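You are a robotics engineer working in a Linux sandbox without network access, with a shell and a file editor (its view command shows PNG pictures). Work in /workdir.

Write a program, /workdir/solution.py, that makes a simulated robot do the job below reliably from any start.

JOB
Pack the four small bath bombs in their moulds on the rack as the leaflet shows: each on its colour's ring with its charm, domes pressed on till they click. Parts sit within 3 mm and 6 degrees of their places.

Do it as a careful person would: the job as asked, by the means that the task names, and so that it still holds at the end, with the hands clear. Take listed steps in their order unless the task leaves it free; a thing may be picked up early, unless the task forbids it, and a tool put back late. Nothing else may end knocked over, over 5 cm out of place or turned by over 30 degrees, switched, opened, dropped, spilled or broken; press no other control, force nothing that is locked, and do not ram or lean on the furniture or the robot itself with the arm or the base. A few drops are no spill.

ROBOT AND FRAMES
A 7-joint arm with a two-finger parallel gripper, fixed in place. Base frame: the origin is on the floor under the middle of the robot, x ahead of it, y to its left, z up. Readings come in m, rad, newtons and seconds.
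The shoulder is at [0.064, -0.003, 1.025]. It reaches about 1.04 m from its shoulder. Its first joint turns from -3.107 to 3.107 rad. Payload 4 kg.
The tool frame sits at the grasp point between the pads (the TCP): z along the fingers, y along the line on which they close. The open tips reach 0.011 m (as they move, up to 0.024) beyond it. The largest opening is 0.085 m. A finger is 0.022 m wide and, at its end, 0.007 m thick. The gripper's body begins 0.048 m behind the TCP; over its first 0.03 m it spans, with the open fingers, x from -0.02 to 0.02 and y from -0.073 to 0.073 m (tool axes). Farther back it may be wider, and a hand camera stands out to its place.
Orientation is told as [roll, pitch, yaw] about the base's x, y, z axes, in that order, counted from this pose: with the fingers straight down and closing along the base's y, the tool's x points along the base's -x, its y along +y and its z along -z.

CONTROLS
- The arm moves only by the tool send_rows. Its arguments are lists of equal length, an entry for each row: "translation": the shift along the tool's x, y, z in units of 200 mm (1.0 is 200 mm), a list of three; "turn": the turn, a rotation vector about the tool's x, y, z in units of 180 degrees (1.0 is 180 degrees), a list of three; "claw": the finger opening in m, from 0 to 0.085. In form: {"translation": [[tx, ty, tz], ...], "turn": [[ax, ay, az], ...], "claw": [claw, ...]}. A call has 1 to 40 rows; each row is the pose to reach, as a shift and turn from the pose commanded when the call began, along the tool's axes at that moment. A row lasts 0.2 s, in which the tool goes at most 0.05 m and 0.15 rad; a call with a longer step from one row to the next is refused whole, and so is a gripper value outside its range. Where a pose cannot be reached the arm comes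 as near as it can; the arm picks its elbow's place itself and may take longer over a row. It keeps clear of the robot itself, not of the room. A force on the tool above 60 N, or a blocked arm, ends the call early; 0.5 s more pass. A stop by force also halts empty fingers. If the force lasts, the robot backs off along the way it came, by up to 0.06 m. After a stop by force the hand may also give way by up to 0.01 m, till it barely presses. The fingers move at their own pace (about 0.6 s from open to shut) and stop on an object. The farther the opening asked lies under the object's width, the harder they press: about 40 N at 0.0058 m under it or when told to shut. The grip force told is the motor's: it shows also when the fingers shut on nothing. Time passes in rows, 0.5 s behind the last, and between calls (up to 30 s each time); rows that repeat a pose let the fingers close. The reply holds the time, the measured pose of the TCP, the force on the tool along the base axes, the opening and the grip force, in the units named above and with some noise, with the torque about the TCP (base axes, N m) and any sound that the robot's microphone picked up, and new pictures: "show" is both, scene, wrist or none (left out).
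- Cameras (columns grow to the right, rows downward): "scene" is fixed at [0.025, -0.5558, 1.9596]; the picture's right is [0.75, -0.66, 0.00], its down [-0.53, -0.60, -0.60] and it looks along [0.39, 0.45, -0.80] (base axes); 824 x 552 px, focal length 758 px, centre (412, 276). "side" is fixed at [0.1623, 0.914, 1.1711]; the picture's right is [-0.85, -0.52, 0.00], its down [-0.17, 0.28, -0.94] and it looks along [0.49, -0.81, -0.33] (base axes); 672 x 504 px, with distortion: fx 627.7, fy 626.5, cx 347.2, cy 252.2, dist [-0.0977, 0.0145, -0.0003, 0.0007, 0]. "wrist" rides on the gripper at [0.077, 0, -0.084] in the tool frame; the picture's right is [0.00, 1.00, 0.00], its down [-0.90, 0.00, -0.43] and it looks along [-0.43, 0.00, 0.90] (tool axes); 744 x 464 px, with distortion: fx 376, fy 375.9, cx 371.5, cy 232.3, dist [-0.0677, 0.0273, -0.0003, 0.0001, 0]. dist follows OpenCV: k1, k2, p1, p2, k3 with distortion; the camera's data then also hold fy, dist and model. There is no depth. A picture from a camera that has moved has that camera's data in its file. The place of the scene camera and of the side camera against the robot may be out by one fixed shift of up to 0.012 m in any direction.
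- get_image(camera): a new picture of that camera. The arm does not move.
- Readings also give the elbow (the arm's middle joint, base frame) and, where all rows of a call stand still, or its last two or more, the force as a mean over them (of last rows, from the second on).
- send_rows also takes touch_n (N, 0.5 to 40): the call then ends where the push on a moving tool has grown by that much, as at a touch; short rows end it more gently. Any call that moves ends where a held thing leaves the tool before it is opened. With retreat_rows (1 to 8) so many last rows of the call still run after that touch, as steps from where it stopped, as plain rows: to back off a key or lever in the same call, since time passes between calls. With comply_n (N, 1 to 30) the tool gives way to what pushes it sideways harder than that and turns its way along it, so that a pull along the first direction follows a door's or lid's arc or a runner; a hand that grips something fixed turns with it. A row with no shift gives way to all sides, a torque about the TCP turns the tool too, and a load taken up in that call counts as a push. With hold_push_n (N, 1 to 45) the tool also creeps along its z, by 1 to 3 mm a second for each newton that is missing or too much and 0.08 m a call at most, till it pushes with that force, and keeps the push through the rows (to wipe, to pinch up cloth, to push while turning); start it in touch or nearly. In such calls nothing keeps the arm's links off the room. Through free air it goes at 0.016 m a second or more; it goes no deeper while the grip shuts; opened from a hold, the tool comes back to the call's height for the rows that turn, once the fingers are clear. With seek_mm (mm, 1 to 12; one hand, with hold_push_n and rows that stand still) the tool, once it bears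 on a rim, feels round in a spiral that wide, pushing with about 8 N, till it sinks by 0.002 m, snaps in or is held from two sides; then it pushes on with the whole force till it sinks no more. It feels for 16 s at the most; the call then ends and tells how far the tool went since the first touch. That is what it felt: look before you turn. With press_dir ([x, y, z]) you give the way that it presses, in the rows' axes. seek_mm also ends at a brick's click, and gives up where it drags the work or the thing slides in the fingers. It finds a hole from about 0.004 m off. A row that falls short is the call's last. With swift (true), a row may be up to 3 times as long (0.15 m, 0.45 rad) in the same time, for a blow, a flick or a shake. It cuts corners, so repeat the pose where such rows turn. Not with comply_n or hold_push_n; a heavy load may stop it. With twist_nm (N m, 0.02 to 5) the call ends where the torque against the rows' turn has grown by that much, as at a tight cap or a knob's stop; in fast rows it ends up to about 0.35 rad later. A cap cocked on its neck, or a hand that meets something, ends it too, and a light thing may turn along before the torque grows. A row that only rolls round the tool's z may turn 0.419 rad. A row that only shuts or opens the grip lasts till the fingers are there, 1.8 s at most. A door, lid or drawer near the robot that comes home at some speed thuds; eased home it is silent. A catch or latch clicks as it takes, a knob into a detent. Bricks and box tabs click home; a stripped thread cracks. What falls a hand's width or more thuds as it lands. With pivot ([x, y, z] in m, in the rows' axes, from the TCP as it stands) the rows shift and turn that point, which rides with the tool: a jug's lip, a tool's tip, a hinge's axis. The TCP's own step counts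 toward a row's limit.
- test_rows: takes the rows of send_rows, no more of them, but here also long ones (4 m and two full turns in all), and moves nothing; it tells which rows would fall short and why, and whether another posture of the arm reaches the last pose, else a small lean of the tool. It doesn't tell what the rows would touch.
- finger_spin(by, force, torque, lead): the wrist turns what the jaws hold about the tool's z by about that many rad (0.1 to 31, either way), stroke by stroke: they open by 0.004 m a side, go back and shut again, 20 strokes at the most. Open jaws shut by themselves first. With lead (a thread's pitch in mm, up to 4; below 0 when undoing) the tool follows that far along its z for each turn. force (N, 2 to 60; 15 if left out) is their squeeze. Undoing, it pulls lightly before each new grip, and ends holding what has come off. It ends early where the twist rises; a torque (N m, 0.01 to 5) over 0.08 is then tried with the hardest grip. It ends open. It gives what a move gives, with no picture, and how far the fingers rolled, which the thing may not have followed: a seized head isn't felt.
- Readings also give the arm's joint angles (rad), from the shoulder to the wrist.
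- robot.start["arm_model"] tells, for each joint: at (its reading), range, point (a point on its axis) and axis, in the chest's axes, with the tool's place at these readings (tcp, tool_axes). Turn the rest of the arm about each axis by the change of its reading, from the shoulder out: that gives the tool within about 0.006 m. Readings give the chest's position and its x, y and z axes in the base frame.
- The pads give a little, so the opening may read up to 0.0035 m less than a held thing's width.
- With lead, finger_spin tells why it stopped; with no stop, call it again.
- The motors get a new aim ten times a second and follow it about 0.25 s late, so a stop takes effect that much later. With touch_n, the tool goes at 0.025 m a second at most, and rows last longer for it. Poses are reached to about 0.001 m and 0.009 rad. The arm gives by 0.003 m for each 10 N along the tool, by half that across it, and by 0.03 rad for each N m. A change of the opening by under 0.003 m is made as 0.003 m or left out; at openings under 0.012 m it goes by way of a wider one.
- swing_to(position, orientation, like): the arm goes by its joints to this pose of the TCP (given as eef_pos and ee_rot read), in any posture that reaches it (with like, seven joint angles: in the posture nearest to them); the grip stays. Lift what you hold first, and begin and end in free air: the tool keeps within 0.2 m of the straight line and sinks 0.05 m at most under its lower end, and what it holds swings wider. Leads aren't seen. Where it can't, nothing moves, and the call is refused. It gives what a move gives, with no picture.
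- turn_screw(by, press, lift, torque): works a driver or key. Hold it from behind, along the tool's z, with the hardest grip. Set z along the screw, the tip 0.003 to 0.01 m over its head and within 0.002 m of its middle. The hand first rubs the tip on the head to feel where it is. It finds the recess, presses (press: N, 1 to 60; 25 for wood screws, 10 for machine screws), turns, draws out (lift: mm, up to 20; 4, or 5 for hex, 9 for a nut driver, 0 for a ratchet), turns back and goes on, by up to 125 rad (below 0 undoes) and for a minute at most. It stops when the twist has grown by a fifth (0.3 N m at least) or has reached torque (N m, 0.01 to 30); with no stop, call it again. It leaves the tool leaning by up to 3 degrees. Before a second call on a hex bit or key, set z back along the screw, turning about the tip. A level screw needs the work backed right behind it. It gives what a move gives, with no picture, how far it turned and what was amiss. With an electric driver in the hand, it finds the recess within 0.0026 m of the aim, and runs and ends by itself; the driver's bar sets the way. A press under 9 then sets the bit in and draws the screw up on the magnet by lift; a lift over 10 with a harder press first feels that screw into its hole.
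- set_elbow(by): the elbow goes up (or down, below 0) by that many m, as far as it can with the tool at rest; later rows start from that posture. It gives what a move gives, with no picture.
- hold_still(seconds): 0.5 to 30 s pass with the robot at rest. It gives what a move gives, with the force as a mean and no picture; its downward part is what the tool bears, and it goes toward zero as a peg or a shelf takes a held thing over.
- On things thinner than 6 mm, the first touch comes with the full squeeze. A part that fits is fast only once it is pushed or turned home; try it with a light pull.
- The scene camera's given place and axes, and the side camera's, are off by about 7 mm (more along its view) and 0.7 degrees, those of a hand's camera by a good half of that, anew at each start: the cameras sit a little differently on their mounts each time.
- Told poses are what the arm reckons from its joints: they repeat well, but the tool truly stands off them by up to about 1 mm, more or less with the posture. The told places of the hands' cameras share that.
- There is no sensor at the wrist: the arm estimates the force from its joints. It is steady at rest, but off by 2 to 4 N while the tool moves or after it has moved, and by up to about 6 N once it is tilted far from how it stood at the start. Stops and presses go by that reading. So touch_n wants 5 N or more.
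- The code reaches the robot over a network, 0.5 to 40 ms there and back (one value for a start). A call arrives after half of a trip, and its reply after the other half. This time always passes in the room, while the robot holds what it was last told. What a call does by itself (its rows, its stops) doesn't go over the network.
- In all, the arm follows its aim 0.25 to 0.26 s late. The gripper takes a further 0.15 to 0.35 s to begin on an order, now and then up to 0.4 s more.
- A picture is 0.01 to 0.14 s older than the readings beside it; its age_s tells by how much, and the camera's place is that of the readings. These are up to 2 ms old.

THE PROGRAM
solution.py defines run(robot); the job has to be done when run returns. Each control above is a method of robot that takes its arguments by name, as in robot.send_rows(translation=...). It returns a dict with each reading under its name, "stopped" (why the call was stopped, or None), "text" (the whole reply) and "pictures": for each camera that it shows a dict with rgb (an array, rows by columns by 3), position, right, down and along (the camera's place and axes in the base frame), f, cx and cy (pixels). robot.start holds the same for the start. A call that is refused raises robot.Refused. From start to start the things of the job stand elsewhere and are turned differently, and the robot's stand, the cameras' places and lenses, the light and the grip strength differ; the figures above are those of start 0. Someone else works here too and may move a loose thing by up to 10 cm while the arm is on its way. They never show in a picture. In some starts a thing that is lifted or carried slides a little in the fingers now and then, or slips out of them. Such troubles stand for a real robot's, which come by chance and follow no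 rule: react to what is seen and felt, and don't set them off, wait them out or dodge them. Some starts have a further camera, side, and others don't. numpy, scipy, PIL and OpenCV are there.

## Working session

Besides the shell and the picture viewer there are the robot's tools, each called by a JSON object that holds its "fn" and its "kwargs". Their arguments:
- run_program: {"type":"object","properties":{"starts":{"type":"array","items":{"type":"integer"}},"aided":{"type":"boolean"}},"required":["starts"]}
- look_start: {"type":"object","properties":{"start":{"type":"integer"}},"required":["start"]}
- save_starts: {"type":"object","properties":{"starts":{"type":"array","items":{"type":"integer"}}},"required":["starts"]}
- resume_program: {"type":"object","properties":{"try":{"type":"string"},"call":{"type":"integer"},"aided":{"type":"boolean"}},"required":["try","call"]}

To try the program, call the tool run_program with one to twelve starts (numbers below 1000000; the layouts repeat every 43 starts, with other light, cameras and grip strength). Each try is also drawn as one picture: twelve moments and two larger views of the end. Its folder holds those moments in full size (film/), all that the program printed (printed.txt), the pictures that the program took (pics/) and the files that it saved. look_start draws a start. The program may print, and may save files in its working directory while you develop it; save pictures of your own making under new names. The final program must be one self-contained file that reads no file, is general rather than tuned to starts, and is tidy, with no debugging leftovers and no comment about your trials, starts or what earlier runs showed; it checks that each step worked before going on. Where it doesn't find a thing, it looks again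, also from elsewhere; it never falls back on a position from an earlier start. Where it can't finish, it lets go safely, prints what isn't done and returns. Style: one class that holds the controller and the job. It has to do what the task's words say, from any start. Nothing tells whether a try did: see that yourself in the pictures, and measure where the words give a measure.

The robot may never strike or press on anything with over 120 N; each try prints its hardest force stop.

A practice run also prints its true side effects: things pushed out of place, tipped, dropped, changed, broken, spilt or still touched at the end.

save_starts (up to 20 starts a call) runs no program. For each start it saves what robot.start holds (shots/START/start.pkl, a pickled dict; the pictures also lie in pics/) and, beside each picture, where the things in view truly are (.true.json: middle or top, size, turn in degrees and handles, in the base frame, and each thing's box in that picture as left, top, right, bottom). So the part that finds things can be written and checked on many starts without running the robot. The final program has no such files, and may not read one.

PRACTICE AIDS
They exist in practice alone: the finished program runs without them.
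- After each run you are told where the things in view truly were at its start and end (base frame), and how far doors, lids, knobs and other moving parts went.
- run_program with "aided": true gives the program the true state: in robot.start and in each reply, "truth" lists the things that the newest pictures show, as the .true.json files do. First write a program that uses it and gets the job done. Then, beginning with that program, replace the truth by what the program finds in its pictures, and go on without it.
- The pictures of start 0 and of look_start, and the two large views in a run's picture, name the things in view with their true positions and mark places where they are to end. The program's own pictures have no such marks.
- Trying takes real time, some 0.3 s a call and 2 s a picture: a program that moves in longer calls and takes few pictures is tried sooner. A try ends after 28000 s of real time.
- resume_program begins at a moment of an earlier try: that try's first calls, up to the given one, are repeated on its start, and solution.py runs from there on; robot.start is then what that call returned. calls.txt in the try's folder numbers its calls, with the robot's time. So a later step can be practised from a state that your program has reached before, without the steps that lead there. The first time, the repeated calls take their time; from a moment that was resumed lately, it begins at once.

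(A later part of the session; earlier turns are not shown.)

```bash
cd /workdir; cat src/1_motion.py; cat tmp/dbg.py; cat tmp/mk.py
```

```text
    def __init__(self, robot):
        self.robot = robot
        self.mount = np.zeros(6)            # how the wrist camera sits off its told pose
        self.white = np.full(3, 190.0)      # what white looks like to it
        self.table = SHOULDER[2] - 0.28     # only aims the first look; measured on the rack
        self.rack = self.tray = self.leaflet = None
        self.parts, self.keep_outs, self.snags, self.models, self.offsets = [], [], [], {}, []
        self.held, self.clicks, self.packed = None, 0, {}
        self.absorb(robot.start)
        self.claw = min(self.width, OPEN)

    # ------------------------------------------------------------------ the arm

    def absorb(self, reply):
        """Take in a reply's readings. The tool's place is kept in step with the camera's."""
        R = Rotation.from_euler("xyz", reply["ee_rot"]).as_matrix() @ FINGERS_DOWN
        self.picture = (reply.get("pictures") or {}).get("wrist")
        if self.picture is not None:
            self.offsets.append(self.picture["position"] - (reply["eef_pos"] + R @ CAMERA_AT))
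        self.tool = pose(reply["eef_pos"] + np.mean(self.offsets or [0 * UP], 0), R)
        self.width, self.grip, self.force = reply["width"], reply["grasp_force"], np.array(reply["ft_force"])
        self.stopped = reply.get("stopped")
        heard = [line for line in reply.get("text", "").splitlines() if line.startswith("heard")]
        self.clicks += any("snap" in line or "click" in line for line in heard)

    def command(self, control, **arguments):
        """Make a call and take in its reply. False if it was refused or stopped."""
        self.came_from = self.tool.p
        try:
            self.absorb(control(**arguments))
        except self.robot.Refused as refusal:
            self.stopped, self.picture = f"refused: {refusal}", None
        return not self.stopped

    @staticmethod
    def tip(width):
        """How far the fingertips reach beyond the TCP at this opening."""
        return np.sqrt(0.0575 ** 2 - (width / 2 - 0.0055) ** 2) - 0.033

    @staticmethod
    def posture(p, R):
        """The elbow-up joint angles for tool poses, and how far the wrist is from the shoulder."""
        x, y, z = np.moveaxis(p - HAND * R[..., 2] - SHOULDER, -1, 0)
        reach, q1 = np.sqrt(x * x + y * y + z * z), np.arctan2(y, x)
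        q4 = np.arccos(np.clip((reach ** 2 - UPPER_ARM ** 2 - FOREARM ** 2) / (2 * UPPER_ARM * FOREARM), -1, 1))
        q2 = np.arctan2(np.hypot(x, y), z) - np.arctan2(FOREARM * np.sin(q4), UPPER_ARM + FOREARM * np.cos(q4))
        out = np.stack([np.cos(q1), np.sin(q1), 0 * q1], -1)
        across = np.cross(UP, out)
        forearm = out * np.sin(q2 + q4)[..., None] + UP * np.cos(q2 + q4)[..., None]
        in_tool = (forearm[..., None] * R).sum(-2)
        q5 = -np.arctan2((across * R[..., 2]).sum(-1), (np.cross(across, forearm) * R[..., 2]).sum(-1))
        q6, q7 = np.arccos(np.clip(in_tool[..., 2], -1, 1)), np.arctan2(in_tool[..., 1], in_tool[..., 0])
        return np.stack([q1, q2, 0 * q1, q4, q5, q6, q7], -1), reach

    def slack(self, p, R):
        """How far tool poses are from the arm's limits: 0 at a limit, 1 and more where it moves freely."""
        q, reach = self.posture(p, R)
        return np.min([(0.732 - reach) / 0.035, (reach - 0.265) / 0.05, (1.9 - abs(q[..., 4])) / 0.6,
                       (2.06 - q[..., 5]) / 0.2, (q[..., 5] - 0.25) / 0.4, (3.05 - abs(q[..., 6])) / 0.4], 0)

    def wrist_travel(self, p, R, start=None):
        """How far the last joint has to turn to reach tool poses."""
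        start = self.posture(self.tool.p, self.tool.R)[0][6] if start is None else start
        return abs(self.posture(p, R)[0][..., 6] - start)

    @staticmethod
    def line(start, goal, step, long_way=False):
        """Places and axes of the rows of a straight move; the turn about the vertical may go the long way round."""
        first, last = start.R @ FINGERS_DOWN, goal.R @ FINGERS_DOWN
        lean, relean = lean_to(first[:, 2]), lean_to(last[:, 2]) - lean_to(first[:, 2])
        turn = wrap(heading(last) - heading(first))
        turn -= long_way * np.copysign(2 * np.pi, turn)
        count = int(max(np.linalg.norm(goal.p - start.p) / step, (abs(turn) + np.linalg.norm(relean)) / 0.135)) + 1
        share = np.arange(1, count + 1)[:, None] / count
        return (start.p + (goal.p - start.p) * share,
                rot(lean + relean * share) @ rot(UP * (heading(first) + turn * share)) @ FINGERS_DOWN)

    def follow(self, places, turns, **options):
        """Send rows through these poses, with the options on the last call. False if the arm was stopped."""
        places, turns = np.concatenate([places, places[-1:]]), np.concatenate([turns, turns[-1:]])
        for k in range(0, len(places), 40):
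            p, R = places[k:k + 40], turns[k:k + 40]
            if k and not self.is_at(pose(places[k - 1], turns[k - 1])):
                break
            if not self.command(self.robot.send_rows, translation=((p - self.tool.p) @ self.tool.R / 0.2).tolist(),
                                turn=(rotvec(self.tool.R.T @ R) / np.pi).tolist(), claw=[float(self.claw)] * len(p),
                                **(options if k + 40 >= len(places) else {})):
                return False
        return True

    def is_at(self, goal):
        return np.linalg.norm(self.tool.p - goal.p) < 5 * MM and np.linalg.norm(rotvec(self.tool.R.T @ goal.R)) < 0.04

    def move(self, goal, step=0.02, **options):
        return self.follow(*self.line(self.tool, goal, step), **options)

    def rise(self, height):
        return self.move(pose(self.tool.p + UP * height, self.tool.R))

    def set_claw(self, opening):
        self.claw = np.clip(opening, 0, OPEN)
        self.follow(np.tile(self.tool.p, (2, 1)), np.tile(self.tool.R, (2, 1, 1)))

    def route(self, goal, opening):
        """The rows of the lowest way to a pose that keeps clear of things and within the arm's limits."""
        start, obstacles, best = self.tool, self.obstacles(), None
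        for lift, back, long_way in sorted(combinations([0, 0.02, 0.045, 0.08, 0.12, 0.18, 0.26], [0, 0.06, 0.13], [0, 1]).tolist(),
                                           key=lambda way: way[0] + way[1]):
            z = min(start.p[2], goal.p[2]) + lift
            corners = [pose([end.p[0] - shift, end.p[1], max(end.p[2], z)], end.R)
                       for end, shift in ((start, 0), (start, back), (goal, back), (goal, 0))]
            legs = [self.line(a, b, 0.035, long_way and k == 2)
                    for k, (a, b) in enumerate(zip([start] + corners, corners + [goal]))]
            places, turns = (np.concatenate(rows) for rows in zip(*legs))
            if abs(np.diff(self.posture(places, turns)[0][:, 6])).max() > 2:
                continue
            level = slice(len(legs[0][0]) - 1, -len(legs[4][0]))
            gap = min(self.hand_gap(places[level], turns[level], opening, obstacles, 0.01).min(),
                      self.hand_gap(places[level], turns[level], opening, self.keep_outs).min() + 0.012)
            if self.held is not None:
                load = places[level, None] + self.held.points @ np.swapaxes(turns[level], 1, 2)
                gap = min(gap, self.gap(load, obstacles).min())
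            fault = max(0.01 - gap, 0) / 0.01 + 3 * max(0.35 - self.slack(places, turns).min(), 0)
            if best is None or fault < best[0] - 0.05:
                best = fault, places, turns
            if fault < 0.05:
                break
        return best[1:] if best else self.line(start, goal, 0.035)

    def travel(self, goal, opening=OPEN, **options):
        """Go to a pose in free air, with empty fingers at this opening. False if the arm did not get there."""
        if self.held is None:
            if self.hand_gap(self.tool.p[None], self.tool.R[None], opening, self.obstacles())[0] < 5 * MM:
                self.rise(0.03)
            self.claw = min(opening, OPEN)
        for _ in range(2):
            if not self.follow(*self.route(goal, max(self.claw, self.width)), **options):
                return False
            if self.is_at(goal):
                return True
            self.go_home()
        return False

    def go_home(self):
        """Rise clear of everything and take up the elbow-up posture over the table."""
        home = pose([0.5, 0.0, SHOULDER[2] + 0.075], rot(UP * -25 * DEG) @ rot([0, 15 * DEG, 0]) @ FINGERS_DOWN)
        self.rise(np.clip(home.p[2] - self.tool.p[2], 0, 0.08))
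        self.move(pose([min(self.tool.p[0], home.p[0]), self.tool.p[1], home.p[2]], self.tool.R), 0.035)
        self.command(self.robot.swing_to, position=home.p.tolist(), like=self.posture(home.p, home.R)[0].tolist(),
                     orientation=Rotation.from_matrix(home.R @ FINGERS_DOWN).as_euler("xyz").tolist())

    # ------------------------------------------------------------------ keeping clear

    def block(self, at, half, height, corner=0.0, rounded=0.0):
        """An obstacle that stands on the table: a box, its upright edges or all its edges rounded."""
        return Record(p=np.append(at.p[:2], self.table), R=at.R, corner=corner, rounded=rounded,
                      half=np.append(np.subtract(half, corner + rounded) * np.ones(2), height - rounded))

    def obstacles(self, without=None):
        found = [Record(p=UP * (self.table - 1), R=np.eye(3), half=np.array([5.0, 5.0, 1.0]), corner=0.0, rounded=0.0)]
        if self.rack:
            found.append(self.block(self.rack, RACK_HALF, RACK_HEIGHT))
        if self.tray:
            found.append(self.block(self.tray, TRAY_HALF, TRAY_FLOOR))
            found.append(self.block(pose(placed(self.tray, np.array([STRIP_AT, 0, 0])), self.tray.R), STRIP_HALF, STRIP_TOP))
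            for side in circle(1.0, count=4).round():
                wall = pose(placed(self.tray, side * np.append(TRAY_HALF - 2.5 * MM, 0)), self.tray.R)
                found.append(self.block(wall, np.where(side[:2], 3 * MM, TRAY_HALF), TRAY_RIM + 0.5 * MM))
        if self.leaflet:
            found.append(Record(p=placed(self.leaflet, np.append(LEAFLET_MIDDLE, -0.15)), R=self.leaflet.R,
                                half=np.append(LEAFLET_HALF, 0.15), corner=0.0, rounded=3 * MM))
        for part in self.parts:
            if part is not without and (self.held is None or part is not self.held.part):
                kind = self.kind(part.name)
                radius = RADIUS[kind]
                top = part.p[2] - self.table + (HALF_HEIGHT[kind] if tilt(part.R) < 0.2 else max(radius, HALF_HEIGHT[kind]))
                rounded = {"ball": 0.7 * radius, "dome": radius}.get(kind, 0.0) * (tilt(part.R) < 0.2)
                if kind == "cup" and tilt(part.R) < 0.2:
                    found.append(self.block(pose(part.p), CUP_LIP, top, CUP_LIP))
                    top -= HALF_HEIGHT[kind] - GRIP_BAND[kind][1]
                found.append(self.block(pose(part.p), radius, top, radius - rounded, rounded))
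        return found

    @staticmethod
    def gap(points, obstacles, radii=0.0):
        """Signed distances of points, or of balls round them, from the nearest obstacle."""
        least = np.full(points.shape[:-1], 1.0)
        for thing in obstacles:
            beyond = abs((points - thing.p) @ thing.R) - thing.half
            side = corner_gap(beyond[..., 0], beyond[..., 1]) - thing.corner
            least = np.minimum(least, corner_gap(side, beyond[..., 2]) - thing.rounded)
        return least - radii

    def hand_gap(self, places, turns, opening, obstacles, allowance=0.0):
        """How clear the hand is of the obstacles at each pose; the arm's bulk is let off by the allowance."""
        opening = np.broadcast_to(opening, len(places))[:, None]
        fingers = np.stack(np.broadcast_arrays(
            FINGER[:, 0], FINGER[:, 1] + np.sign(FINGER[:, 1]) * opening / 2, FINGER[:, 2] + self.tip(opening)), -1)
        points = np.concatenate([fingers, np.broadcast_to(BULK[:, :3], (len(places), len(BULK), 3))], 1)
        return self.gap(places[:, None] + points @ np.swapaxes(turns, 1, 2), obstacles,
                        np.append(FINGER[:, 3], BULK[:, 3] - allowance / 2)).min(1)



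# ---------------------------------------------------------------- practice only
import pickle, time, traceback
DROP, SEED, LAST, NEV = {}, 0, 'dome', 14
TRACE = []
#SETTINGS
STAGES = STAGES[:STAGES.index(LAST) + 1]


class Recorder:
    def __init__(s, robot):
        s.robot, s.start, s.Refused, s.log = robot, robot.start, robot.Refused, []
        s.keep('start', {}, robot.start)

    def keep(s, name, kw, r):
        r = dict(r)
        r['pictures'] = {k: {a: b for a, b in v.items() if a != 'rgb'} for k, v in (r.get('pictures') or {}).items()}
        s.log.append((name, kw, r))

    def __getattr__(s, name):
        def call(**kw):
            try:
                r = getattr(s.robot, name)(**kw)
            except s.Refused as e:
                s.log.append((name, kw, {'refused': str(e)})); print('!! REFUSED', name, e); raise
            s.keep(name, kw, r)
            return r
        return call


def mm(v): return str(np.round(np.asarray(v) * 1000, 1).tolist()).replace(' ', '')


class Debug(BathBombPacker):
    truth, now, events = [], 0, []

    def say(s, *a, loud=False):
        line = f'{len(s.robot.log) - 1:3d} {s.now:5.0f} ' + ' '.join(map(str, a))
        TRACE.append(line)
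        if loud: s.events.append(line)

    def absorb(s, r):
        super().absorb(r); s.now = r['time']
        if r.get('truth'): s.truth = r['truth']
        for l in r.get('text', '').splitlines():
            if l.startswith('heard'): s.say('    ', l, loud='snap' not in l)
        if s.stopped and 'as much as was asked' not in s.stopped: s.say('  ! stopped', s.stopped[:70], loud=True)

    def tr(s, name, p):
        T = [t for t in s.truth if all(w in t['name'].split() for w in name.split()) and 'large' not in t['name']]
        return min(T, key=lambda t: np.linalg.norm(t['centre'] - p)) if T else None

    def cmp(s, name, q):
        t = s.tr(name, q.p); o = f'{name} {mm(q.p)} t{tilt(q.R) / DEG:.1f}' + (f' y{heading(q.R) / DEG:.0f}' if name in SYMMETRY else '')
        return o + (f" | err {mm(q.p - t['centre'])} t{t['tilt']}" + (f" y{t['yaw']:.0f}" if name in SYMMETRY else '') if t else '')

    def survey(s):
        r = super().survey()
        if r: s.say('rack', mm(s.rack.p), round(heading(s.rack.R) / DEG, 1), 'table', mm(s.table), 'mount', mm(s.mount), 'white', s.white, 'leaflet', s.leaflet and mm(s.leaflet.p))
        return r

    def travel(s, goal, *a, **k):
        s.carrying = s.held is not None; r = super().travel(goal, *a, **k); s.carrying = False
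        if not r: s.say('  ! travel failed', mm(goal.p), mm(s.tool.p - goal.p), loud=not s.stopped)
        return r

    carrying, rng, drops = False, None, 0

    def command(s, control, **a):
        s.rng = s.rng or np.random.default_rng(int(np.abs(s.robot.start['eef_pos']).sum() * 1e6) + SEED)
        if s.carrying and s.held and len(a.get('claw', [])) > 6 and s.rng.random() < DROP.get(s.kind(s.held.part.name), 0):
            n = len(a['claw']); k = int(s.rng.integers(2, n - 2)) if s.rng.random() < .4 else int(s.rng.integers(n // 2, n - 2))
            for key in ('translation', 'turn', 'claw'): a[key] = a[key][:k + 3]
            a['claw'][k:] = [float(min(s.width + .012, .085))] * len(a['claw'][k:])
            super().command(control, **a); s.stopped = 'the held thing left the tool'; s.drops += 1
            s.say('  TEST DROP', s.held.part.name, mm(s.tool.p), s.cmp(s.held.part.name, pose(np.append(s.tool.p[:2], .77)))); return False
        return super().command(control, **a)

    def go_home(s):
        s.say('  home', loud=bool(s.rack) and len(s.packed) < 16); return super().go_home()

    def fit_mount(s, shots, *a):
        r = super().fit_mount(shots, *a); s.say('  mount', len(shots), round(r[1], 2), mm(s.mount), loud=r[1] < .6); return r

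    def holding(s):
        was = s.held; r = super().holding()
        if was and not r: s.say('  ! lost', was.part.name, mm(s.tool.p), loud=True)
        return r

    def feel(s, p, b):
        r = super().feel(p, b); s.say('  feel', r and mm(r), mm(s.tool.p + s.tip(0) * s.tool.R[:, 2] - placed(s.rack, p)), 'lean', round(tilt(s.tool.R @ FINGERS_DOWN) / DEG), s.force); return r

    def take_stock(s, m, *a):
        r = super().take_stock(m, *a); s.say('stock', mm(m), 'tray', s.tray and mm(s.tray.p), loud=len(s.packed) > 0)
        for q in s.parts:
            if np.linalg.norm((q.p - m)[:2]) < .3 and not s.is_packed(q): s.say('     ', s.cmp(q.name, q))
        return r

    def track_rack(s, shots):
        old = s.rack; r = super().track_rack(shots)
        if not r or np.linalg.norm(s.rack.p - old.p) > .0007: s.say('  rack', r, mm(s.rack.p - old.p), loud=not r or np.linalg.norm(s.rack.p - old.p) > .003 and len(s.packed) > 0)
        return r

    def fit_part(s, name, shots, guess, spread, search=False):
        s.last = f = super().fit_part(name, shots, guess, spread, search); s.nviews = len(shots)
        return f

    def spot_fallen(s, kind, shots, middle):
        t = time.process_time(); s.last = r = super().spot_fallen(kind, shots, middle)
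        s.say('  fallen', r and s.cmp(kind, r), s.qual(), f'cpu {time.process_time() - t:.1f}', loud=True); return r

    def qual(s):
        return ' '.join(f'{k}={float(v):.2f}' for k, v in vars(s.last).items() if k not in ('p','R','views')) + f" n{len(getattr(s.last, 'views', ''))}" if s.last else 'none'

    def inspect(s, part, *a, **k):
        r = super().inspect(part, *a, **k); s.say('  inspect', r, s.nviews, s.cmp(part.name, part), s.qual(), loud=not r); return r

    def misplacement(s, part, colour):
        m = super().misplacement(part, colour); seat = s.seat(part.name, colour)
        if m < 100 and np.linalg.norm(part.p - seat.p) < .02:
            s.say('  misplacement', part.name, round(m, 2), mm(part.p - seat.p), round(s.turn_between(part.name, seat.R, part.R) / DEG, 1), loud=m > .7)
        return m

    def plan(s, part, seat):
        t = time.process_time(); r = super().plan(part, seat)
        if r:
            g = joined(part, r.grasp); e = joined(r.target, r.grasp)
            s.say(f'  plan cost {r.cost:.1f} w {mm(r.width)} spare {mm(r.spare)} lean {tilt(g.R @ FINGERS_DOWN) / DEG:.0f}->{tilt(e.R @ FINGERS_DOWN) / DEG:.0f}',
                  f'seated {r.target.seated} lift {mm(r.target.lift)} cpu {time.process_time() - t:.1f}', loud=not r.target.seated)
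        else: s.say('  ! no plan', part.name, loud=True)
        return r

    def see_in_hand(s, shot):
        e = s.held.pose; super().see_in_hand(shot); r = s.held.pose; n = s.held.part.name
        s.say('  in hand', mm(r.p - e.p), round(s.turn_between(n, r.R, e.R) / DEG, 1), s.qual(), s.cmp(n, joined(s.tool, r)))

    def is_still_there(s, part):
        r = super().is_still_there(part); s.say('  at grasp', r, s.last and mm(s.last.p - part.p), s.qual(), s.cmp(part.name, part), loud=not r); return r

    def set_claw(s, o):
        super().set_claw(o); s.say('    claw', mm(o), mm(s.width), s.grip)

    def pick(s, part, plan, *a):
        r = super().pick(part, plan, *a)
        if not r: s.say('  ! pick failed', part.name, loud=True)
        return r

    def move(s, goal, *a, **k):
        r = super().move(goal, *a, **k)
        if k.get('touch_n') or s.force[2] > 8: s.say('    guarded', 'free' if r else 'TOUCH', mm(s.tool.p - goal.p), s.force)
        return r

    def set_down(s, target, *a):
        r = super().set_down(target, *a); s.say('  set down', r, mm(joined(s.tool, s.held.pose).p - target.p), loud=not r); return r

    def press(s, d, seat):
        c = s.clicks; r = super().press(d, seat); s.say('  press', r, s.clicks - c, loud=s.clicks == c); return r

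    def review(s, st):
        s.say('REVIEW', st); super().review(st)

    def bring(s, stage, colour):
        s.say('BRING', stage, colour); r = super().bring(stage, colour)
        if not r: s.say('!! FAILED', stage, colour, loud=True)
        return r


def run(robot):
    rec = Recorder(robot); b = Debug(rec)
    try:
        b.run()
    except Exception:
        print(traceback.format_exc()[-600:])
    print('EVENTS'); print('\n'.join(e[:110] for e in b.events[:NEV])); print('packed', len(b.packed), 'calls', len(rec.log), 'pics', sum(bool(r.get('pictures')) for _, _, r in rec.log), 'time', b.now)
    pickle.dump(rec.log, open('log.pkl', 'wb')); open('trace.txt', 'w').write('\n'.join(TRACE) + '\n')
import glob,sys
def source(): return ''.join(open(f).read().rstrip('\n')+'\n\n' for f in sorted(glob.glob('/workdir/src/[0-9]_*.py'))).rstrip('\n')+'\n'
if __name__=='__main__':
    s=source()
    if 'dbg' in sys.argv[1:]: s+=open('/workdir/tmp/dbg.py').read().replace('#SETTINGS','\n'.join(sys.argv[2:]))
    open('/workdir/solution.py','w').write(s); compile(s,'solution.py','exec'); print(len(s.splitlines()),'lines')
```

```bash
cd /workdir; cat src/3_parts.py; cat tmp/t11.py; cat tmp/off.py; cat tmp/rp.py
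```

```text
    # ------------------------------------------------------------------ the parts in pictures

    @staticmethod
    def kind(name):
        return "charm" if name in SYMMETRY else name.split()[-1]

    def spot_parts(self, name, shots, middle, radius):
        """Places within radius of middle where the shots show a part of this name, the likeliest first."""
        kind = self.kind(name)
        if kind in RIMS:
            feature, step, least, heights = "lines", 2.5 * MM, 0.3, HALF_HEIGHT[kind] + np.array([0, 4, 11, 18]) * MM
            inner = circle(*RIMS[kind], 20)
            outer = inner[::2] * [0.8, 0.8, 1]
        elif kind == "ball":
            feature, step, least, heights = name, 5 * MM, 0.55, np.array([25, 42, 65]) * MM
            inner, outer = np.vstack([circle(8 * MM, 0, 6), circle(18 * MM, 0, 10)]), circle(36 * MM, 0, 12)
        else:
            feature, step, least, heights = name, 4 * MM, 0.4, np.array([8, 20, 35, 50, 66]) * MM
            inner, outer = circle(4 * MM, 3 * MM, 8), circle(22 * MM, 0, 10)
        spots = self.floor_spots(middle, radius, step, self.table + heights)
        spots = np.vstack([middle, spots[self.is_plausible(name, spots)]])
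        total, views = 0, 0
        for shot in shots:
            inside, share = self.vote(shot, feature, spots, inner)
            seen = (share > 0.7) & ~self.behind_leaflet(shot, spots)
            total, views = total + seen * (inside - 0.6 * self.vote(shot, feature, spots, outer)[0]), views + seen
        score = total / np.maximum(views, 1) * (1 - 0.25 / np.maximum(views, 1)) - 0.5 * (spots[:, 2] - self.table)
        places = []
        while score.max() > least and len(places) < 6:
            places.append(spots[score.argmax()])
            score[np.linalg.norm((spots - places[-1])[:, :2], axis=1) < 45 * MM] = 0
        return places

    def spot_fallen(self, kind, shots, middle):
        """A cup or dome near middle at any height and lean, as it may lie after a fall; None if the shots show none."""
        spots = self.floor_spots(middle, 0.08, 3 * MM, self.table + HALF_HEIGHT[kind] + np.arange(0, 72, 4) * MM)
        turns = rot(lean_to(self.directions(240)[:48]))
        scores = np.array([sum(np.sqrt(np.prod(self.vote(shot, "broad lines", spots, circle(*RIMS[kind], 16) @ R.T), 0))
                               for shot in shots) for R in turns])
        score, fits = scores.max(0) * self.is_plausible(kind, spots), []
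        for _ in range(16):
            k = score.argmax()
            fits.append(self.fit_rim(kind, shots, pose(spots[k], turns[scores[:, k].argmax()]), LOOSE))
            score[np.linalg.norm(spots - spots[k], axis=1) < 12 * MM] = 0
        fits = [fit for fit in fits if fit and fit.support > 0.7 and fit.agreement > 0.5 and self.is_plausible(kind, fit.p)]
        return max(fits, key=lambda fit: fit.agreement + fit.sure, default=None)

    def fit_part(self, name, shots, guess, spread, search=False):
        """The part's pose near a guess, or None if the shots don't show it there.

        spread says how far off the guess may be, in place and turn; with search, any turn is tried.
        """
        kind = self.kind(name)
        if kind in RIMS:
            return self.fit_rim(kind, shots, guess, spread)
        if kind == "ball":
            return self.fit_ball(name, shots, guess, spread)
        return self.fit_charm(name, shots, guess, spread, search)

    def fit_rim(self, kind, shots, guess, spread):
        """Cups and domes show as the bright line of their rim, a cup also by its darker inside.

        In a single shot the one can pass for the other, so it takes two shots to be sure.
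        """
        def fit(views, start, reaches):
            x, share = self.fit_curves(views, lambda x, _: [
                (placed(leaned(start, x), loop), *mark) for loop, *mark in curves], spread, reaches)
            return leaned(start, x), share

        curves = [(circle(*RIMS[kind], 72), "pale", "ridge")] + [(circle(*CUP_MOUTH, 72), "dark", "fall")] * (kind == "cup")
        rim, agreement = fit(shots, guess, (7, 4, 3, 2))
        supports = sorted(fit([shot], rim, (2, 2))[1] for shot in shots
                          if sample(shot.free, self.project(shot, placed(rim, curves[0][0]))).mean() > 0.3)[-2:]
        if not supports or np.mean(supports) < 0.5:
            return None
        return Record(**vars(rim), support=np.mean(supports), agreement=agreement,
                      sure=len(supports) >= len(shots[:2]) and supports[0] > 0.55)

    @staticmethod
    def ball_outline(shot, ball):
        towards = shot.eye.p - ball.p
        sine = BALL_RADIUS / np.linalg.norm(towards)
        out = circle(np.sqrt(1 - sine ** 2), sine) @ rot(lean_to(unit(towards))).T
        return ball.p + out * np.interp(np.arcsin(out @ ball.R[:, 2]), *BALL_PROFILE)[:, None]

    def spot_hole(self, shots, centre):
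        """The direction of a ball's hole, which shows as a dark disc in the shots, or None."""
        turns = rot(lean_to(self.directions(3000)))
        axes, total, views = turns[:, :, 2], 0, 0
        for shot in shots:
            inner, outer = (self.project(shot, centre + circle(radius, BALL_RADIUS, 16) @ np.swapaxes(turns, 1, 2))
                            for radius in (HOLE_RADIUS - 1.2 * MM, HOLE_RADIUS + 1.2 * MM))
            dark = self.feature(shot, "dark")
            facing = (unit(shot.eye.p - centre - BALL_RADIUS * axes) * axes).sum(1)
            seen = (facing > 0.4) & (sample(shot.free, outer).min(1) > 0.5)
            total = total + seen * np.clip(sample(dark, inner) - sample(dark, outer), -0.1, 0.15).mean(1)
            views = views + seen
        score = total / np.maximum(views, 1)
        return axes[score.argmax()] if score.max() > 0.1 else None

    def fit_ball(self, name, shots, guess, spread):
        """A ball's place comes from its outline, its axis from its hole; a hole not seen is taken to face away."""
        def curves(x, shot):
            moved = leaned(ball, x)
            hole = placed(moved, circle(HOLE_RADIUS, BALL_RADIUS, 32))
            in_sight = axis is not None and unit(shot.eye.p - hole[0]) @ ball.R[:, 2] > 0.35
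            outline = self.ball_outline(shot, moved)
            return [(outline, "contrast", "edge", outline[:, 2] > floor), (hole, "dark", "fall", in_sight)]

        x, _ = self.fit_curves(shots, lambda x, shot: [(self.ball_outline(shot, pose(guess.p + x, guess.R)), name, "fall")],
                               spread[:3], (12, 6, 4))
        centre = guess.p + x
        floor = centre[2] - 2 * MM if self.on_rack(centre) else -1.0
        axis = self.spot_hole(shots, centre)
        away = -unit(sum(unit(shot.eye.p - centre) for shot in shots))
        ball = pose(guess.p, guess.R @ rot(lean_to((away if axis is None else axis) @ guess.R)))
        x, support = self.fit_curves(shots, curves, list(spread[:3]) + [0.1] * 3, (4, 3, 2), np.append(x, [0, 0, 0]))
        ball = leaned(ball, x)
        fill = np.array([self.vote(shot, name, ball.p[None], 0.75 * (self.ball_outline(shot, ball) - ball.p))
                         for shot in shots])
        if support < 0.45 or fill.prod(1).sum() < 0.6 * fill[:, 1].sum():
            return None
        return Record(**vars(ball), support=support, sure=axis is not None or len(shots) > 2)

    @staticmethod
    def directions(count):
        """Unit vectors spread evenly over the sphere."""
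        z = 1 - 2 * np.arange(count) / (count - 1)
        angle = np.arange(count) * np.pi * (3 - np.sqrt(5))
        return np.c_[np.sqrt(1 - z * z) * np.cos(angle), np.sqrt(1 - z * z) * np.sin(angle), z]

    @staticmethod
    def charm_outline(name):
        t = np.linspace(0, 2 * np.pi, 72, endpoint=False)
        if name == "heart":
            y = 13 * np.cos(t) - 5 * np.cos(2 * t) - 2 * np.cos(3 * t) - np.cos(4 * t)
            return np.c_[12.4 * np.sin(t) ** 3, 0.775 * y + 1] * MM
        if name == "flower":
            off = wrap(t, np.pi / 3)
            radius = 8.5 * np.cos(off) + np.sqrt(4.3 ** 2 - (8.5 * np.sin(off)) ** 2)
            return np.c_[np.cos(t), np.sin(t)] * radius[:, None] * MM
        if name == "star":
            return circle(1.0, count=10)[:, 1::-1] * np.tile([13.2, 7.7], 5)[:, None] * MM
        side = np.array([(9.8, 4.3), (5, 7.6), (-0.8, 7.6), (-5.2, 5), (-8.3, 2.5), (-13, 7)])
        return np.vstack([(12.3, 0), side, (-11.7, 0), side[::-1] * [1, -1]]) * MM

    def charm_model(self, name):
        """A charm is a plate on a peg: the plate's two edges, a map of the distance to it, and its outer points."""
        if name not in self.models:
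            plate = np.zeros((501, 501), np.uint8)
            cv2.fillPoly(plate, [(self.charm_outline(name) * 1e4 + 250).round().astype(np.int32)], 255)
            plate = (cv2.GaussianBlur(plate, (0, 0), 5) > 120).astype(np.uint8)
            inside, outside = (cv2.distanceTransform(m, cv2.DIST_L2, cv2.DIST_MASK_PRECISE) for m in (plate, 1 - plate))
            outline = (cv2.findContours(plate, cv2.RETR_EXTERNAL, cv2.CHAIN_APPROX_NONE)[0][0][::10, 0] - 250) * 1e-4
            edges = [np.c_[outline, np.full(len(outline), z)] for z in (0.3 * MM, PLATE - 0.3 * MM)]
            hull = cv2.convexHull(outline.astype(np.float32), returnPoints=False).ravel()
            self.models[name] = Record(edges=edges, gaps=(outside - inside).astype(float) * 1e-4, corners=np.vstack(
                [edges[0][hull], edges[1][hull], circle(PEG_RADIUS - 0.5 * MM, -PEG_LENGTH, 12)]))
        return self.models[name]

    def charm_gaps(self, name, charm, points):
        """Signed distances of points from a charm's plate and from its peg."""
        local = (points - charm.p) @ charm.R
        cells = np.moveaxis(local[..., 1::-1], -1, 0) * 1e4 + 250
        side = map_coordinates(self.charm_model(name).gaps, cells, order=1, mode="nearest")
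        plate = corner_gap(side + 0.5 * MM, abs(local[..., 2] - PLATE / 2) - PLATE / 2 + 0.5 * MM) - 0.5 * MM
        side = np.hypot(local[..., 0], local[..., 1]) - PEG_RADIUS
        return np.stack([plate, corner_gap(side + MM, abs(local[..., 2]) - PEG_LENGTH + MM) - MM])

    def silhouette(self, shot, name, near):
        """Rays through the outline of the charm-coloured patch at a place, and which of them are its own edge."""
        centre = self.project(shot, near)
        size = 13 * MM * shot.focal[0] / np.linalg.norm(shot.eye.p - near)
        likeness = self.feature(shot, name)
        core = (cv2.circle(np.zeros_like(likeness), centre.astype(int), int(size), 1, -1) * likeness) > 0.25
        if name == "heart" and core.any():
            # The red table is only a few degrees of hue away, and the light shifts both.
            hsv = self.feature(shot, "hsv")
            limit = np.median(wrap(hsv[core, 0], 360)) + 3.5
            likeness = self.likeness(hsv, limit - 9, *COLOURS[name][1:])
        mask = (cv2.GaussianBlur(likeness, (0, 0), 1) * shot.free > 0.5).astype(np.uint8)
        mask = cv2.morphologyEx(mask, cv2.MORPH_OPEN, cv2.getStructuringElement(cv2.MORPH_ELLIPSE, (3, 3)))
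        patches = [c for c in cv2.findContours(mask, cv2.RETR_EXTERNAL, cv2.CHAIN_APPROX_NONE)[0]
                   if 0.4 < cv2.contourArea(c) / size ** 2 < 7 and cv2.pointPolygonTest(c, centre, True) > -size
                   and cv2.arcLength(c, True) < 1.4 * cv2.arcLength(cv2.convexHull(c), True)]
        if not patches:
            return None
        pixels = max(patches, key=cv2.contourArea)[:, 0].astype(float)
        pixels = (np.roll(pixels, 1, 0) + pixels + np.roll(pixels, -1, 0))[::len(pixels) // 70 + 1] / 3
        own = sample(cv2.erode(shot.free, np.ones((5, 5))), pixels) > 0.99
        return Record(shot=shot, pixels=pixels, own=own, rays=self.rays(shot, pixels[own]))

    def charm_guesses(self, name, views, near):
        """The poses whose outer points best fill the planes that touch the silhouettes."""
        normals, offsets = [0.1 * UP], [0.1 * near[2]]
        for view in views:
            for out in circle(1.0, count=14)[:, :2]:
                k = (view.pixels @ out).argmax()
                if view.own[k]:
                    a, b = self.rays(view.shot, view.pixels[k] + np.array([[out[1], -out[0]], [-out[1], out[0]]]))
                    normals.append(unit(np.cross(b, a)))
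                    offsets.append(normals[-1] @ view.shot.eye.p)
        normals = np.array(normals)
        spins = rot(np.arange(0, 360 / SYMMETRY[name], 12)[:, None] * DEG * UP)
        turns = (rot(lean_to(self.directions(200)))[:, None] @ spins).reshape(-1, 3, 3)
        corners = self.charm_model(name).corners.T.astype(np.float32)
        wanted = offsets - ((normals @ turns).astype(np.float32) @ corners).max(2)
        places = wanted @ np.linalg.pinv(normals).T
        misfit = abs(places @ normals.T - wanted).sum(1)
        guesses = []
        for _ in range(12):
            k = misfit.argmin()
            guesses.append(pose(places[k], turns[k]))
            misfit[(turns * turns[k]).sum((1, 2)) > 1 + 2 * np.cos(30 * DEG)] = np.inf
        return guesses

    def match_charm(self, name, views, guess, spread):
        """Move a charm till the silhouettes' rays graze it; a peg that points down may be hidden in a hole."""
        def misses(x):
            return self.charm_gaps(name, nudged(guess, x), nearest)[piece, every] - x[6]

        rays = np.vstack([view.rays for view in views])
        eyes = np.vstack([np.broadcast_to(view.shot.eye.p, view.rays.shape) for view in views])
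        every, x, spread = np.arange(len(rays)), np.zeros(7), np.append(spread, 0.1 * MM)
        for noise in np.array([1.5, 1.5, 1, 0.7, 0.5, 0.4, 0.4, 0.4]) * MM:
            charm = nudged(guess, x)
            depths = ((charm.p - eyes) * rays).sum(1)[:, None] + np.arange(-16, 16.1, 0.8) * MM
            points = eyes[:, None] + depths[..., None] * rays[:, None]
            gaps = self.charm_gaps(name, charm, points)
            plate, peg = gaps.min(2)
            piece = ((peg < plate) & ((abs(peg) < abs(plate)) | (tilt(charm.R) > 30 * DEG))).astype(int)
            nearest = points[every, gaps[piece, every].argmin(1)]
            x = solve(lambda y: misses(y) / noise, x, spread, 1)
        off = abs(misses(x)) / (0.4 * MM)
        return Record(**vars(nudged(guess, x)), misfit=np.log1p(off ** 2).mean(), support=(off < 2).mean())

    def sharpen_charm(self, name, views, charm, spread):
        """Fit the plate's edges that face the camera to the edges in the pictures."""
        def in_sight(shot, edge):
            points = placed(charm, edge)
            way = points[:, None] + unit(shot.eye.p - points)[:, None] * np.arange(2, 20, 1.5)[:, None] * MM
            return self.charm_gaps(name, charm, way).min((0, 2)) > -0.1 * MM

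        edges = {id(view.shot.raw): [(edge, in_sight(view.shot, edge)) for edge in self.charm_model(name).edges]
                 for view in views}
        x, _ = self.fit_curves(
            [view.shot for view in views],
            lambda x, shot: [(placed(nudged(charm, x), edge), "contrast", "edge", shown)
                             for edge, shown in edges[id(shot.raw)]], spread, (2.5, 2, 1.5, 1.5))
        return Record(**{**vars(charm), **vars(nudged(charm, x))})

    def best_match(self, name, views, guess, spread, search):
        """The charm's pose that fits these silhouettes best, with its lead over any pose that lies otherwise."""
        starts = [guess] + (self.charm_guesses(name, views, guess.p) if search else [])
        fits = [self.match_charm(name, views, start, spread) for start in starts]
        if search:
            best = min(fits, key=lambda fit: fit.misfit)
            over = rot([np.pi, 0, 0] if name == "fish" else [0, np.pi, 0])
            fits.append(self.match_charm(name, views, pose(placed(best, PLATE * UP), best.R @ over), spread))
            for fit in fits:
                sunk = self.table - placed(fit, self.charm_model(name).corners)[:, 2].min()
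                fit.misfit += max(sunk - 1.5 * MM, 0) / (10 * MM) + self.peg_doubt(name, fit, views)
        best = min(fits, key=lambda fit: fit.misfit)
        best.views = views
        best.lead = min((fit.misfit - best.misfit for fit in fits
                         if self.turn_between(name, fit.R, best.R) > 25 * DEG), default=1.0)
        return best

    def fit_charm(self, name, shots, guess, spread, search):
        """Glare or a like colour behind it can spoil a silhouette, so a poor fit is tried without each in turn."""
        views = [self.silhouette(shot, name, guess.p) for shot in shots]
        views = [view for view in views if view and view.own.sum() > 20]
        if not views:
            return None
        spread = [0.01] * 3 + [0.5] * 3 if search else spread
        best = self.best_match(name, views, guess, spread, search)
        while best.misfit > POOR_FIT and len(best.views) > 2:
            fewer = min((self.best_match(name, [view for view in best.views if view is not odd], guess, spread, search)
                         for odd in best.views), key=lambda fit: fit.misfit)
            if fewer.misfit > 0.7 * best.misfit:
                break
            best = fewer
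        best.sure = (len(best.views) >= len(shots[:2]) and best.lead > 0.15
                     and best.misfit < POOR_FIT + 0.1 * len(shots[2:]))
        return self.sharpen_charm(name, best.views, best, spread) if best.support > 0.5 else None

    def peg_doubt(self, name, charm, views):
        """A peg that points up must have the charm's colour, and its edge has to show against the plate."""
        if tilt(charm.R) < 110 * DEG:
            return 0.0
        end = placed(charm, circle(PEG_RADIUS - 0.3 * MM, -PEG_LENGTH, 24))
        core = placed(charm, circle(PEG_RADIUS - 1.5 * MM, -PEG_LENGTH, 12))
        colour = np.mean([sample(self.feature(v.shot, name), self.project(v.shot, core)).mean() for v in views])
        facing = max(views, key=lambda v: unit(charm.p - v.shot.eye.p) @ charm.R[:, 2]).shot
        edge = np.median(self.trace(facing, 1.5, end, "contrast", "edge").strength)
        return 0.5 * (1 - colour) + 0.4 * ramp(edge, 0.12, 0.05) - 0.1

    @staticmethod
    def turn_between(name, first, second, lean_weight=1.0):
        """The least turn that takes a part from one set of axes to the other, as far as one can tell them apart."""
        relative = first.T @ second
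        if name not in SYMMETRY:
            return tilt(relative)
        return np.hypot(lean_weight * tilt(relative), wrap(heading(relative), 2 * np.pi / SYMMETRY[name]))

from tmp.rp import *
def at(run,k):
    "packer calibrated as in the run"
    import re
    t=open(f'runs/{run}/'+('trace.txt' if run>='025' else 'printed.txt')).read(); m=re.search(r'rack (\[[^\]]*\]) (\S+) table \S+ mount (\[[^\]]*\]) white \[([^\]]*)\]',t)
    b=blank(); b.parts=[]; b.held=None; b.packed={}; b.rack=pose(np.array(eval(m[1]))/1e3,rot(UP*float(m[2])*DEG)); b.table=b.rack.p[2]-.018; b.mount=np.array(eval(m[3]))/1e3; b.white=np.array(m[4].split(),float)
    L=getlog(run); return b,[dev(b,reply(run,L,i)) for i in k]
if __name__=='__main__':
  for c,k in (('yellow',(78,79)),('pink',(90,91)),('blue',(102,103))):
    b,S=at('013_start3',k); seat=b.seat('ball',c); f=b.fit_part(c+' ball',S,seat,NEAR); print(c,(f.p-seat.p)*1e3,lean_to(f.R[:,2])/DEG,f.support)
    ims=[]
    for s in S:
        im=cv2.resize(s.raw,None,fx=5,fy=5,interpolation=cv2.INTER_CUBIC); o=(-.4,-.4)
        draw(im,s,b.ball_outline(s,f),(255,0,0),5,o); draw(im,s,placed(f,circle(HOLE_RADIUS,BALL_RADIUS)),(0,0,255),5,o)
        u,v=(b.project(s,f.p)*5).astype(int); ims.append(np.pad(im,((400,400),(400,400),(0,0)))[v+50:v+750,u+50:u+750])
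    if c!='blue': R=globals().get('R',[])+[np.hstack(ims)]
  Image.fromarray(np.vstack(R)).save('tmp/a.png')
  for k in (22,35,49,61,20,33,47,59):
    b,(s,)=at('013_start3',[k]); t=min([t for t in s.truth if 'cup' in t['name']],key=lambda t:np.linalg.norm(t['centre']-b.tool.p))
    g=pose(np.add(t['centre'],[0,.0014,0])); f=b.fit_part('cup',[s],g,NEAR); print(k,f and ((f.p-g.p).round(4)*1e3,round(tilt(f.R)/DEG,1),f.support))
# offline harness
from tmp.ds import *
from tmp.mk import source
import time
open('/workdir/tmp/built.py','w').write(source())
from tmp.built import *
from scipy.spatial.transform import Rotation
if not hasattr(BathBombPacker,'tip'):
    BathBombPacker.tip=staticmethod(lambda w: 0.011+np.sqrt(0.0575**2-(w/2-0.0055)**2)-0.044)
def blank():
    b=BathBombPacker.__new__(BathBombPacker); b.mount=np.zeros(6); b.white=np.array([190.,180,165]); b.table=.74; b.leaflet=None; b.tray=None; b.rack=None; b.parts={}; b.snags=[]; b.models={}; return b
def dev(b,r):
    c=r['pictures']['wrist']; R=Rotation.from_euler('xyz',r['ee_rot']).as_matrix()@FINGERS_DOWN
    b.tool=pose(c['position']-R@CAMERA_AT,R); b.width=r['width']; s=b.develop(c); s.truth=r.get('truth'); s.tag=r.get('tag'); s.tool=b.tool; return s
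def ready(s):
    b=blank(); b.mount,b.white,b.rack=pickle.load(open('tmp/CAL.pkl','rb'))[s]; b.rack=pose(*b.rack); b.table=b.rack.p[2]-.018
    return b,[dev(b,r) for r in load(s)]
def draw(im,shot,P,col=(0,255,0),k=1,o=(0,0)):
    for u,v in (BathBombPacker.project(shot,P)-o)*k: cv2.circle(im,(int(round(u)),int(round(v))),1,col,-1)
# replay helpers
from tmp.off import *
from PIL import Image
def getlog(run): return pickle.load(open(f'runs/{run}/log.pkl','rb'))
def pic(run,L,k):
    import glob
    F=sorted(glob.glob(f'runs/{run}/pics/*_wrist.png'),key=lambda f:int(f.split('/')[-1].split('_')[0]))
    return np.array(Image.open(F[sum('wrist' in (r.get('pictures') or {}) for _,_,r in L[:k])]).convert('RGB'))
def sheet(run,ks,out='tmp/a.png',cols=2,k=1):
    L=getlog(run); ims=[pic(run,L,i) for i in ks]; ims+=[ims[0]*0]*(-len(ims)%cols)
    im=np.vstack([np.hstack(ims[i:i+cols]) for i in range(0,len(ims),cols)])
    Image.fromarray(cv2.resize(im,None,fx=k,fy=k,interpolation=cv2.INTER_AREA)).save(out)
def reply(run,L,k):
    r=dict(L[k][2]); r['pictures']={c:dict(v,rgb=pic(run,L,k)) for c,v in r['pictures'].items() if c=='wrist'}
    return r
class Stop(Exception): pass
class Replay:
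    class Refused(Exception): pass
    def __init__(s,run,until=10**9): s.run=run; s.L=getlog(run); s.k=0; s.until=until; s.start=reply(run,s.L,0)
    def __getattr__(s,name):
        def call(**kw):
            s.k+=1
            if s.k>s.until or s.k>=len(s.L): raise Stop()
            assert s.L[s.k][0]==name,(s.k,name)
            if 'refused' in s.L[s.k][2]: raise s.Refused(s.L[s.k][2]['refused'])
            return reply(s.run,s.L,s.k)
        return call
```

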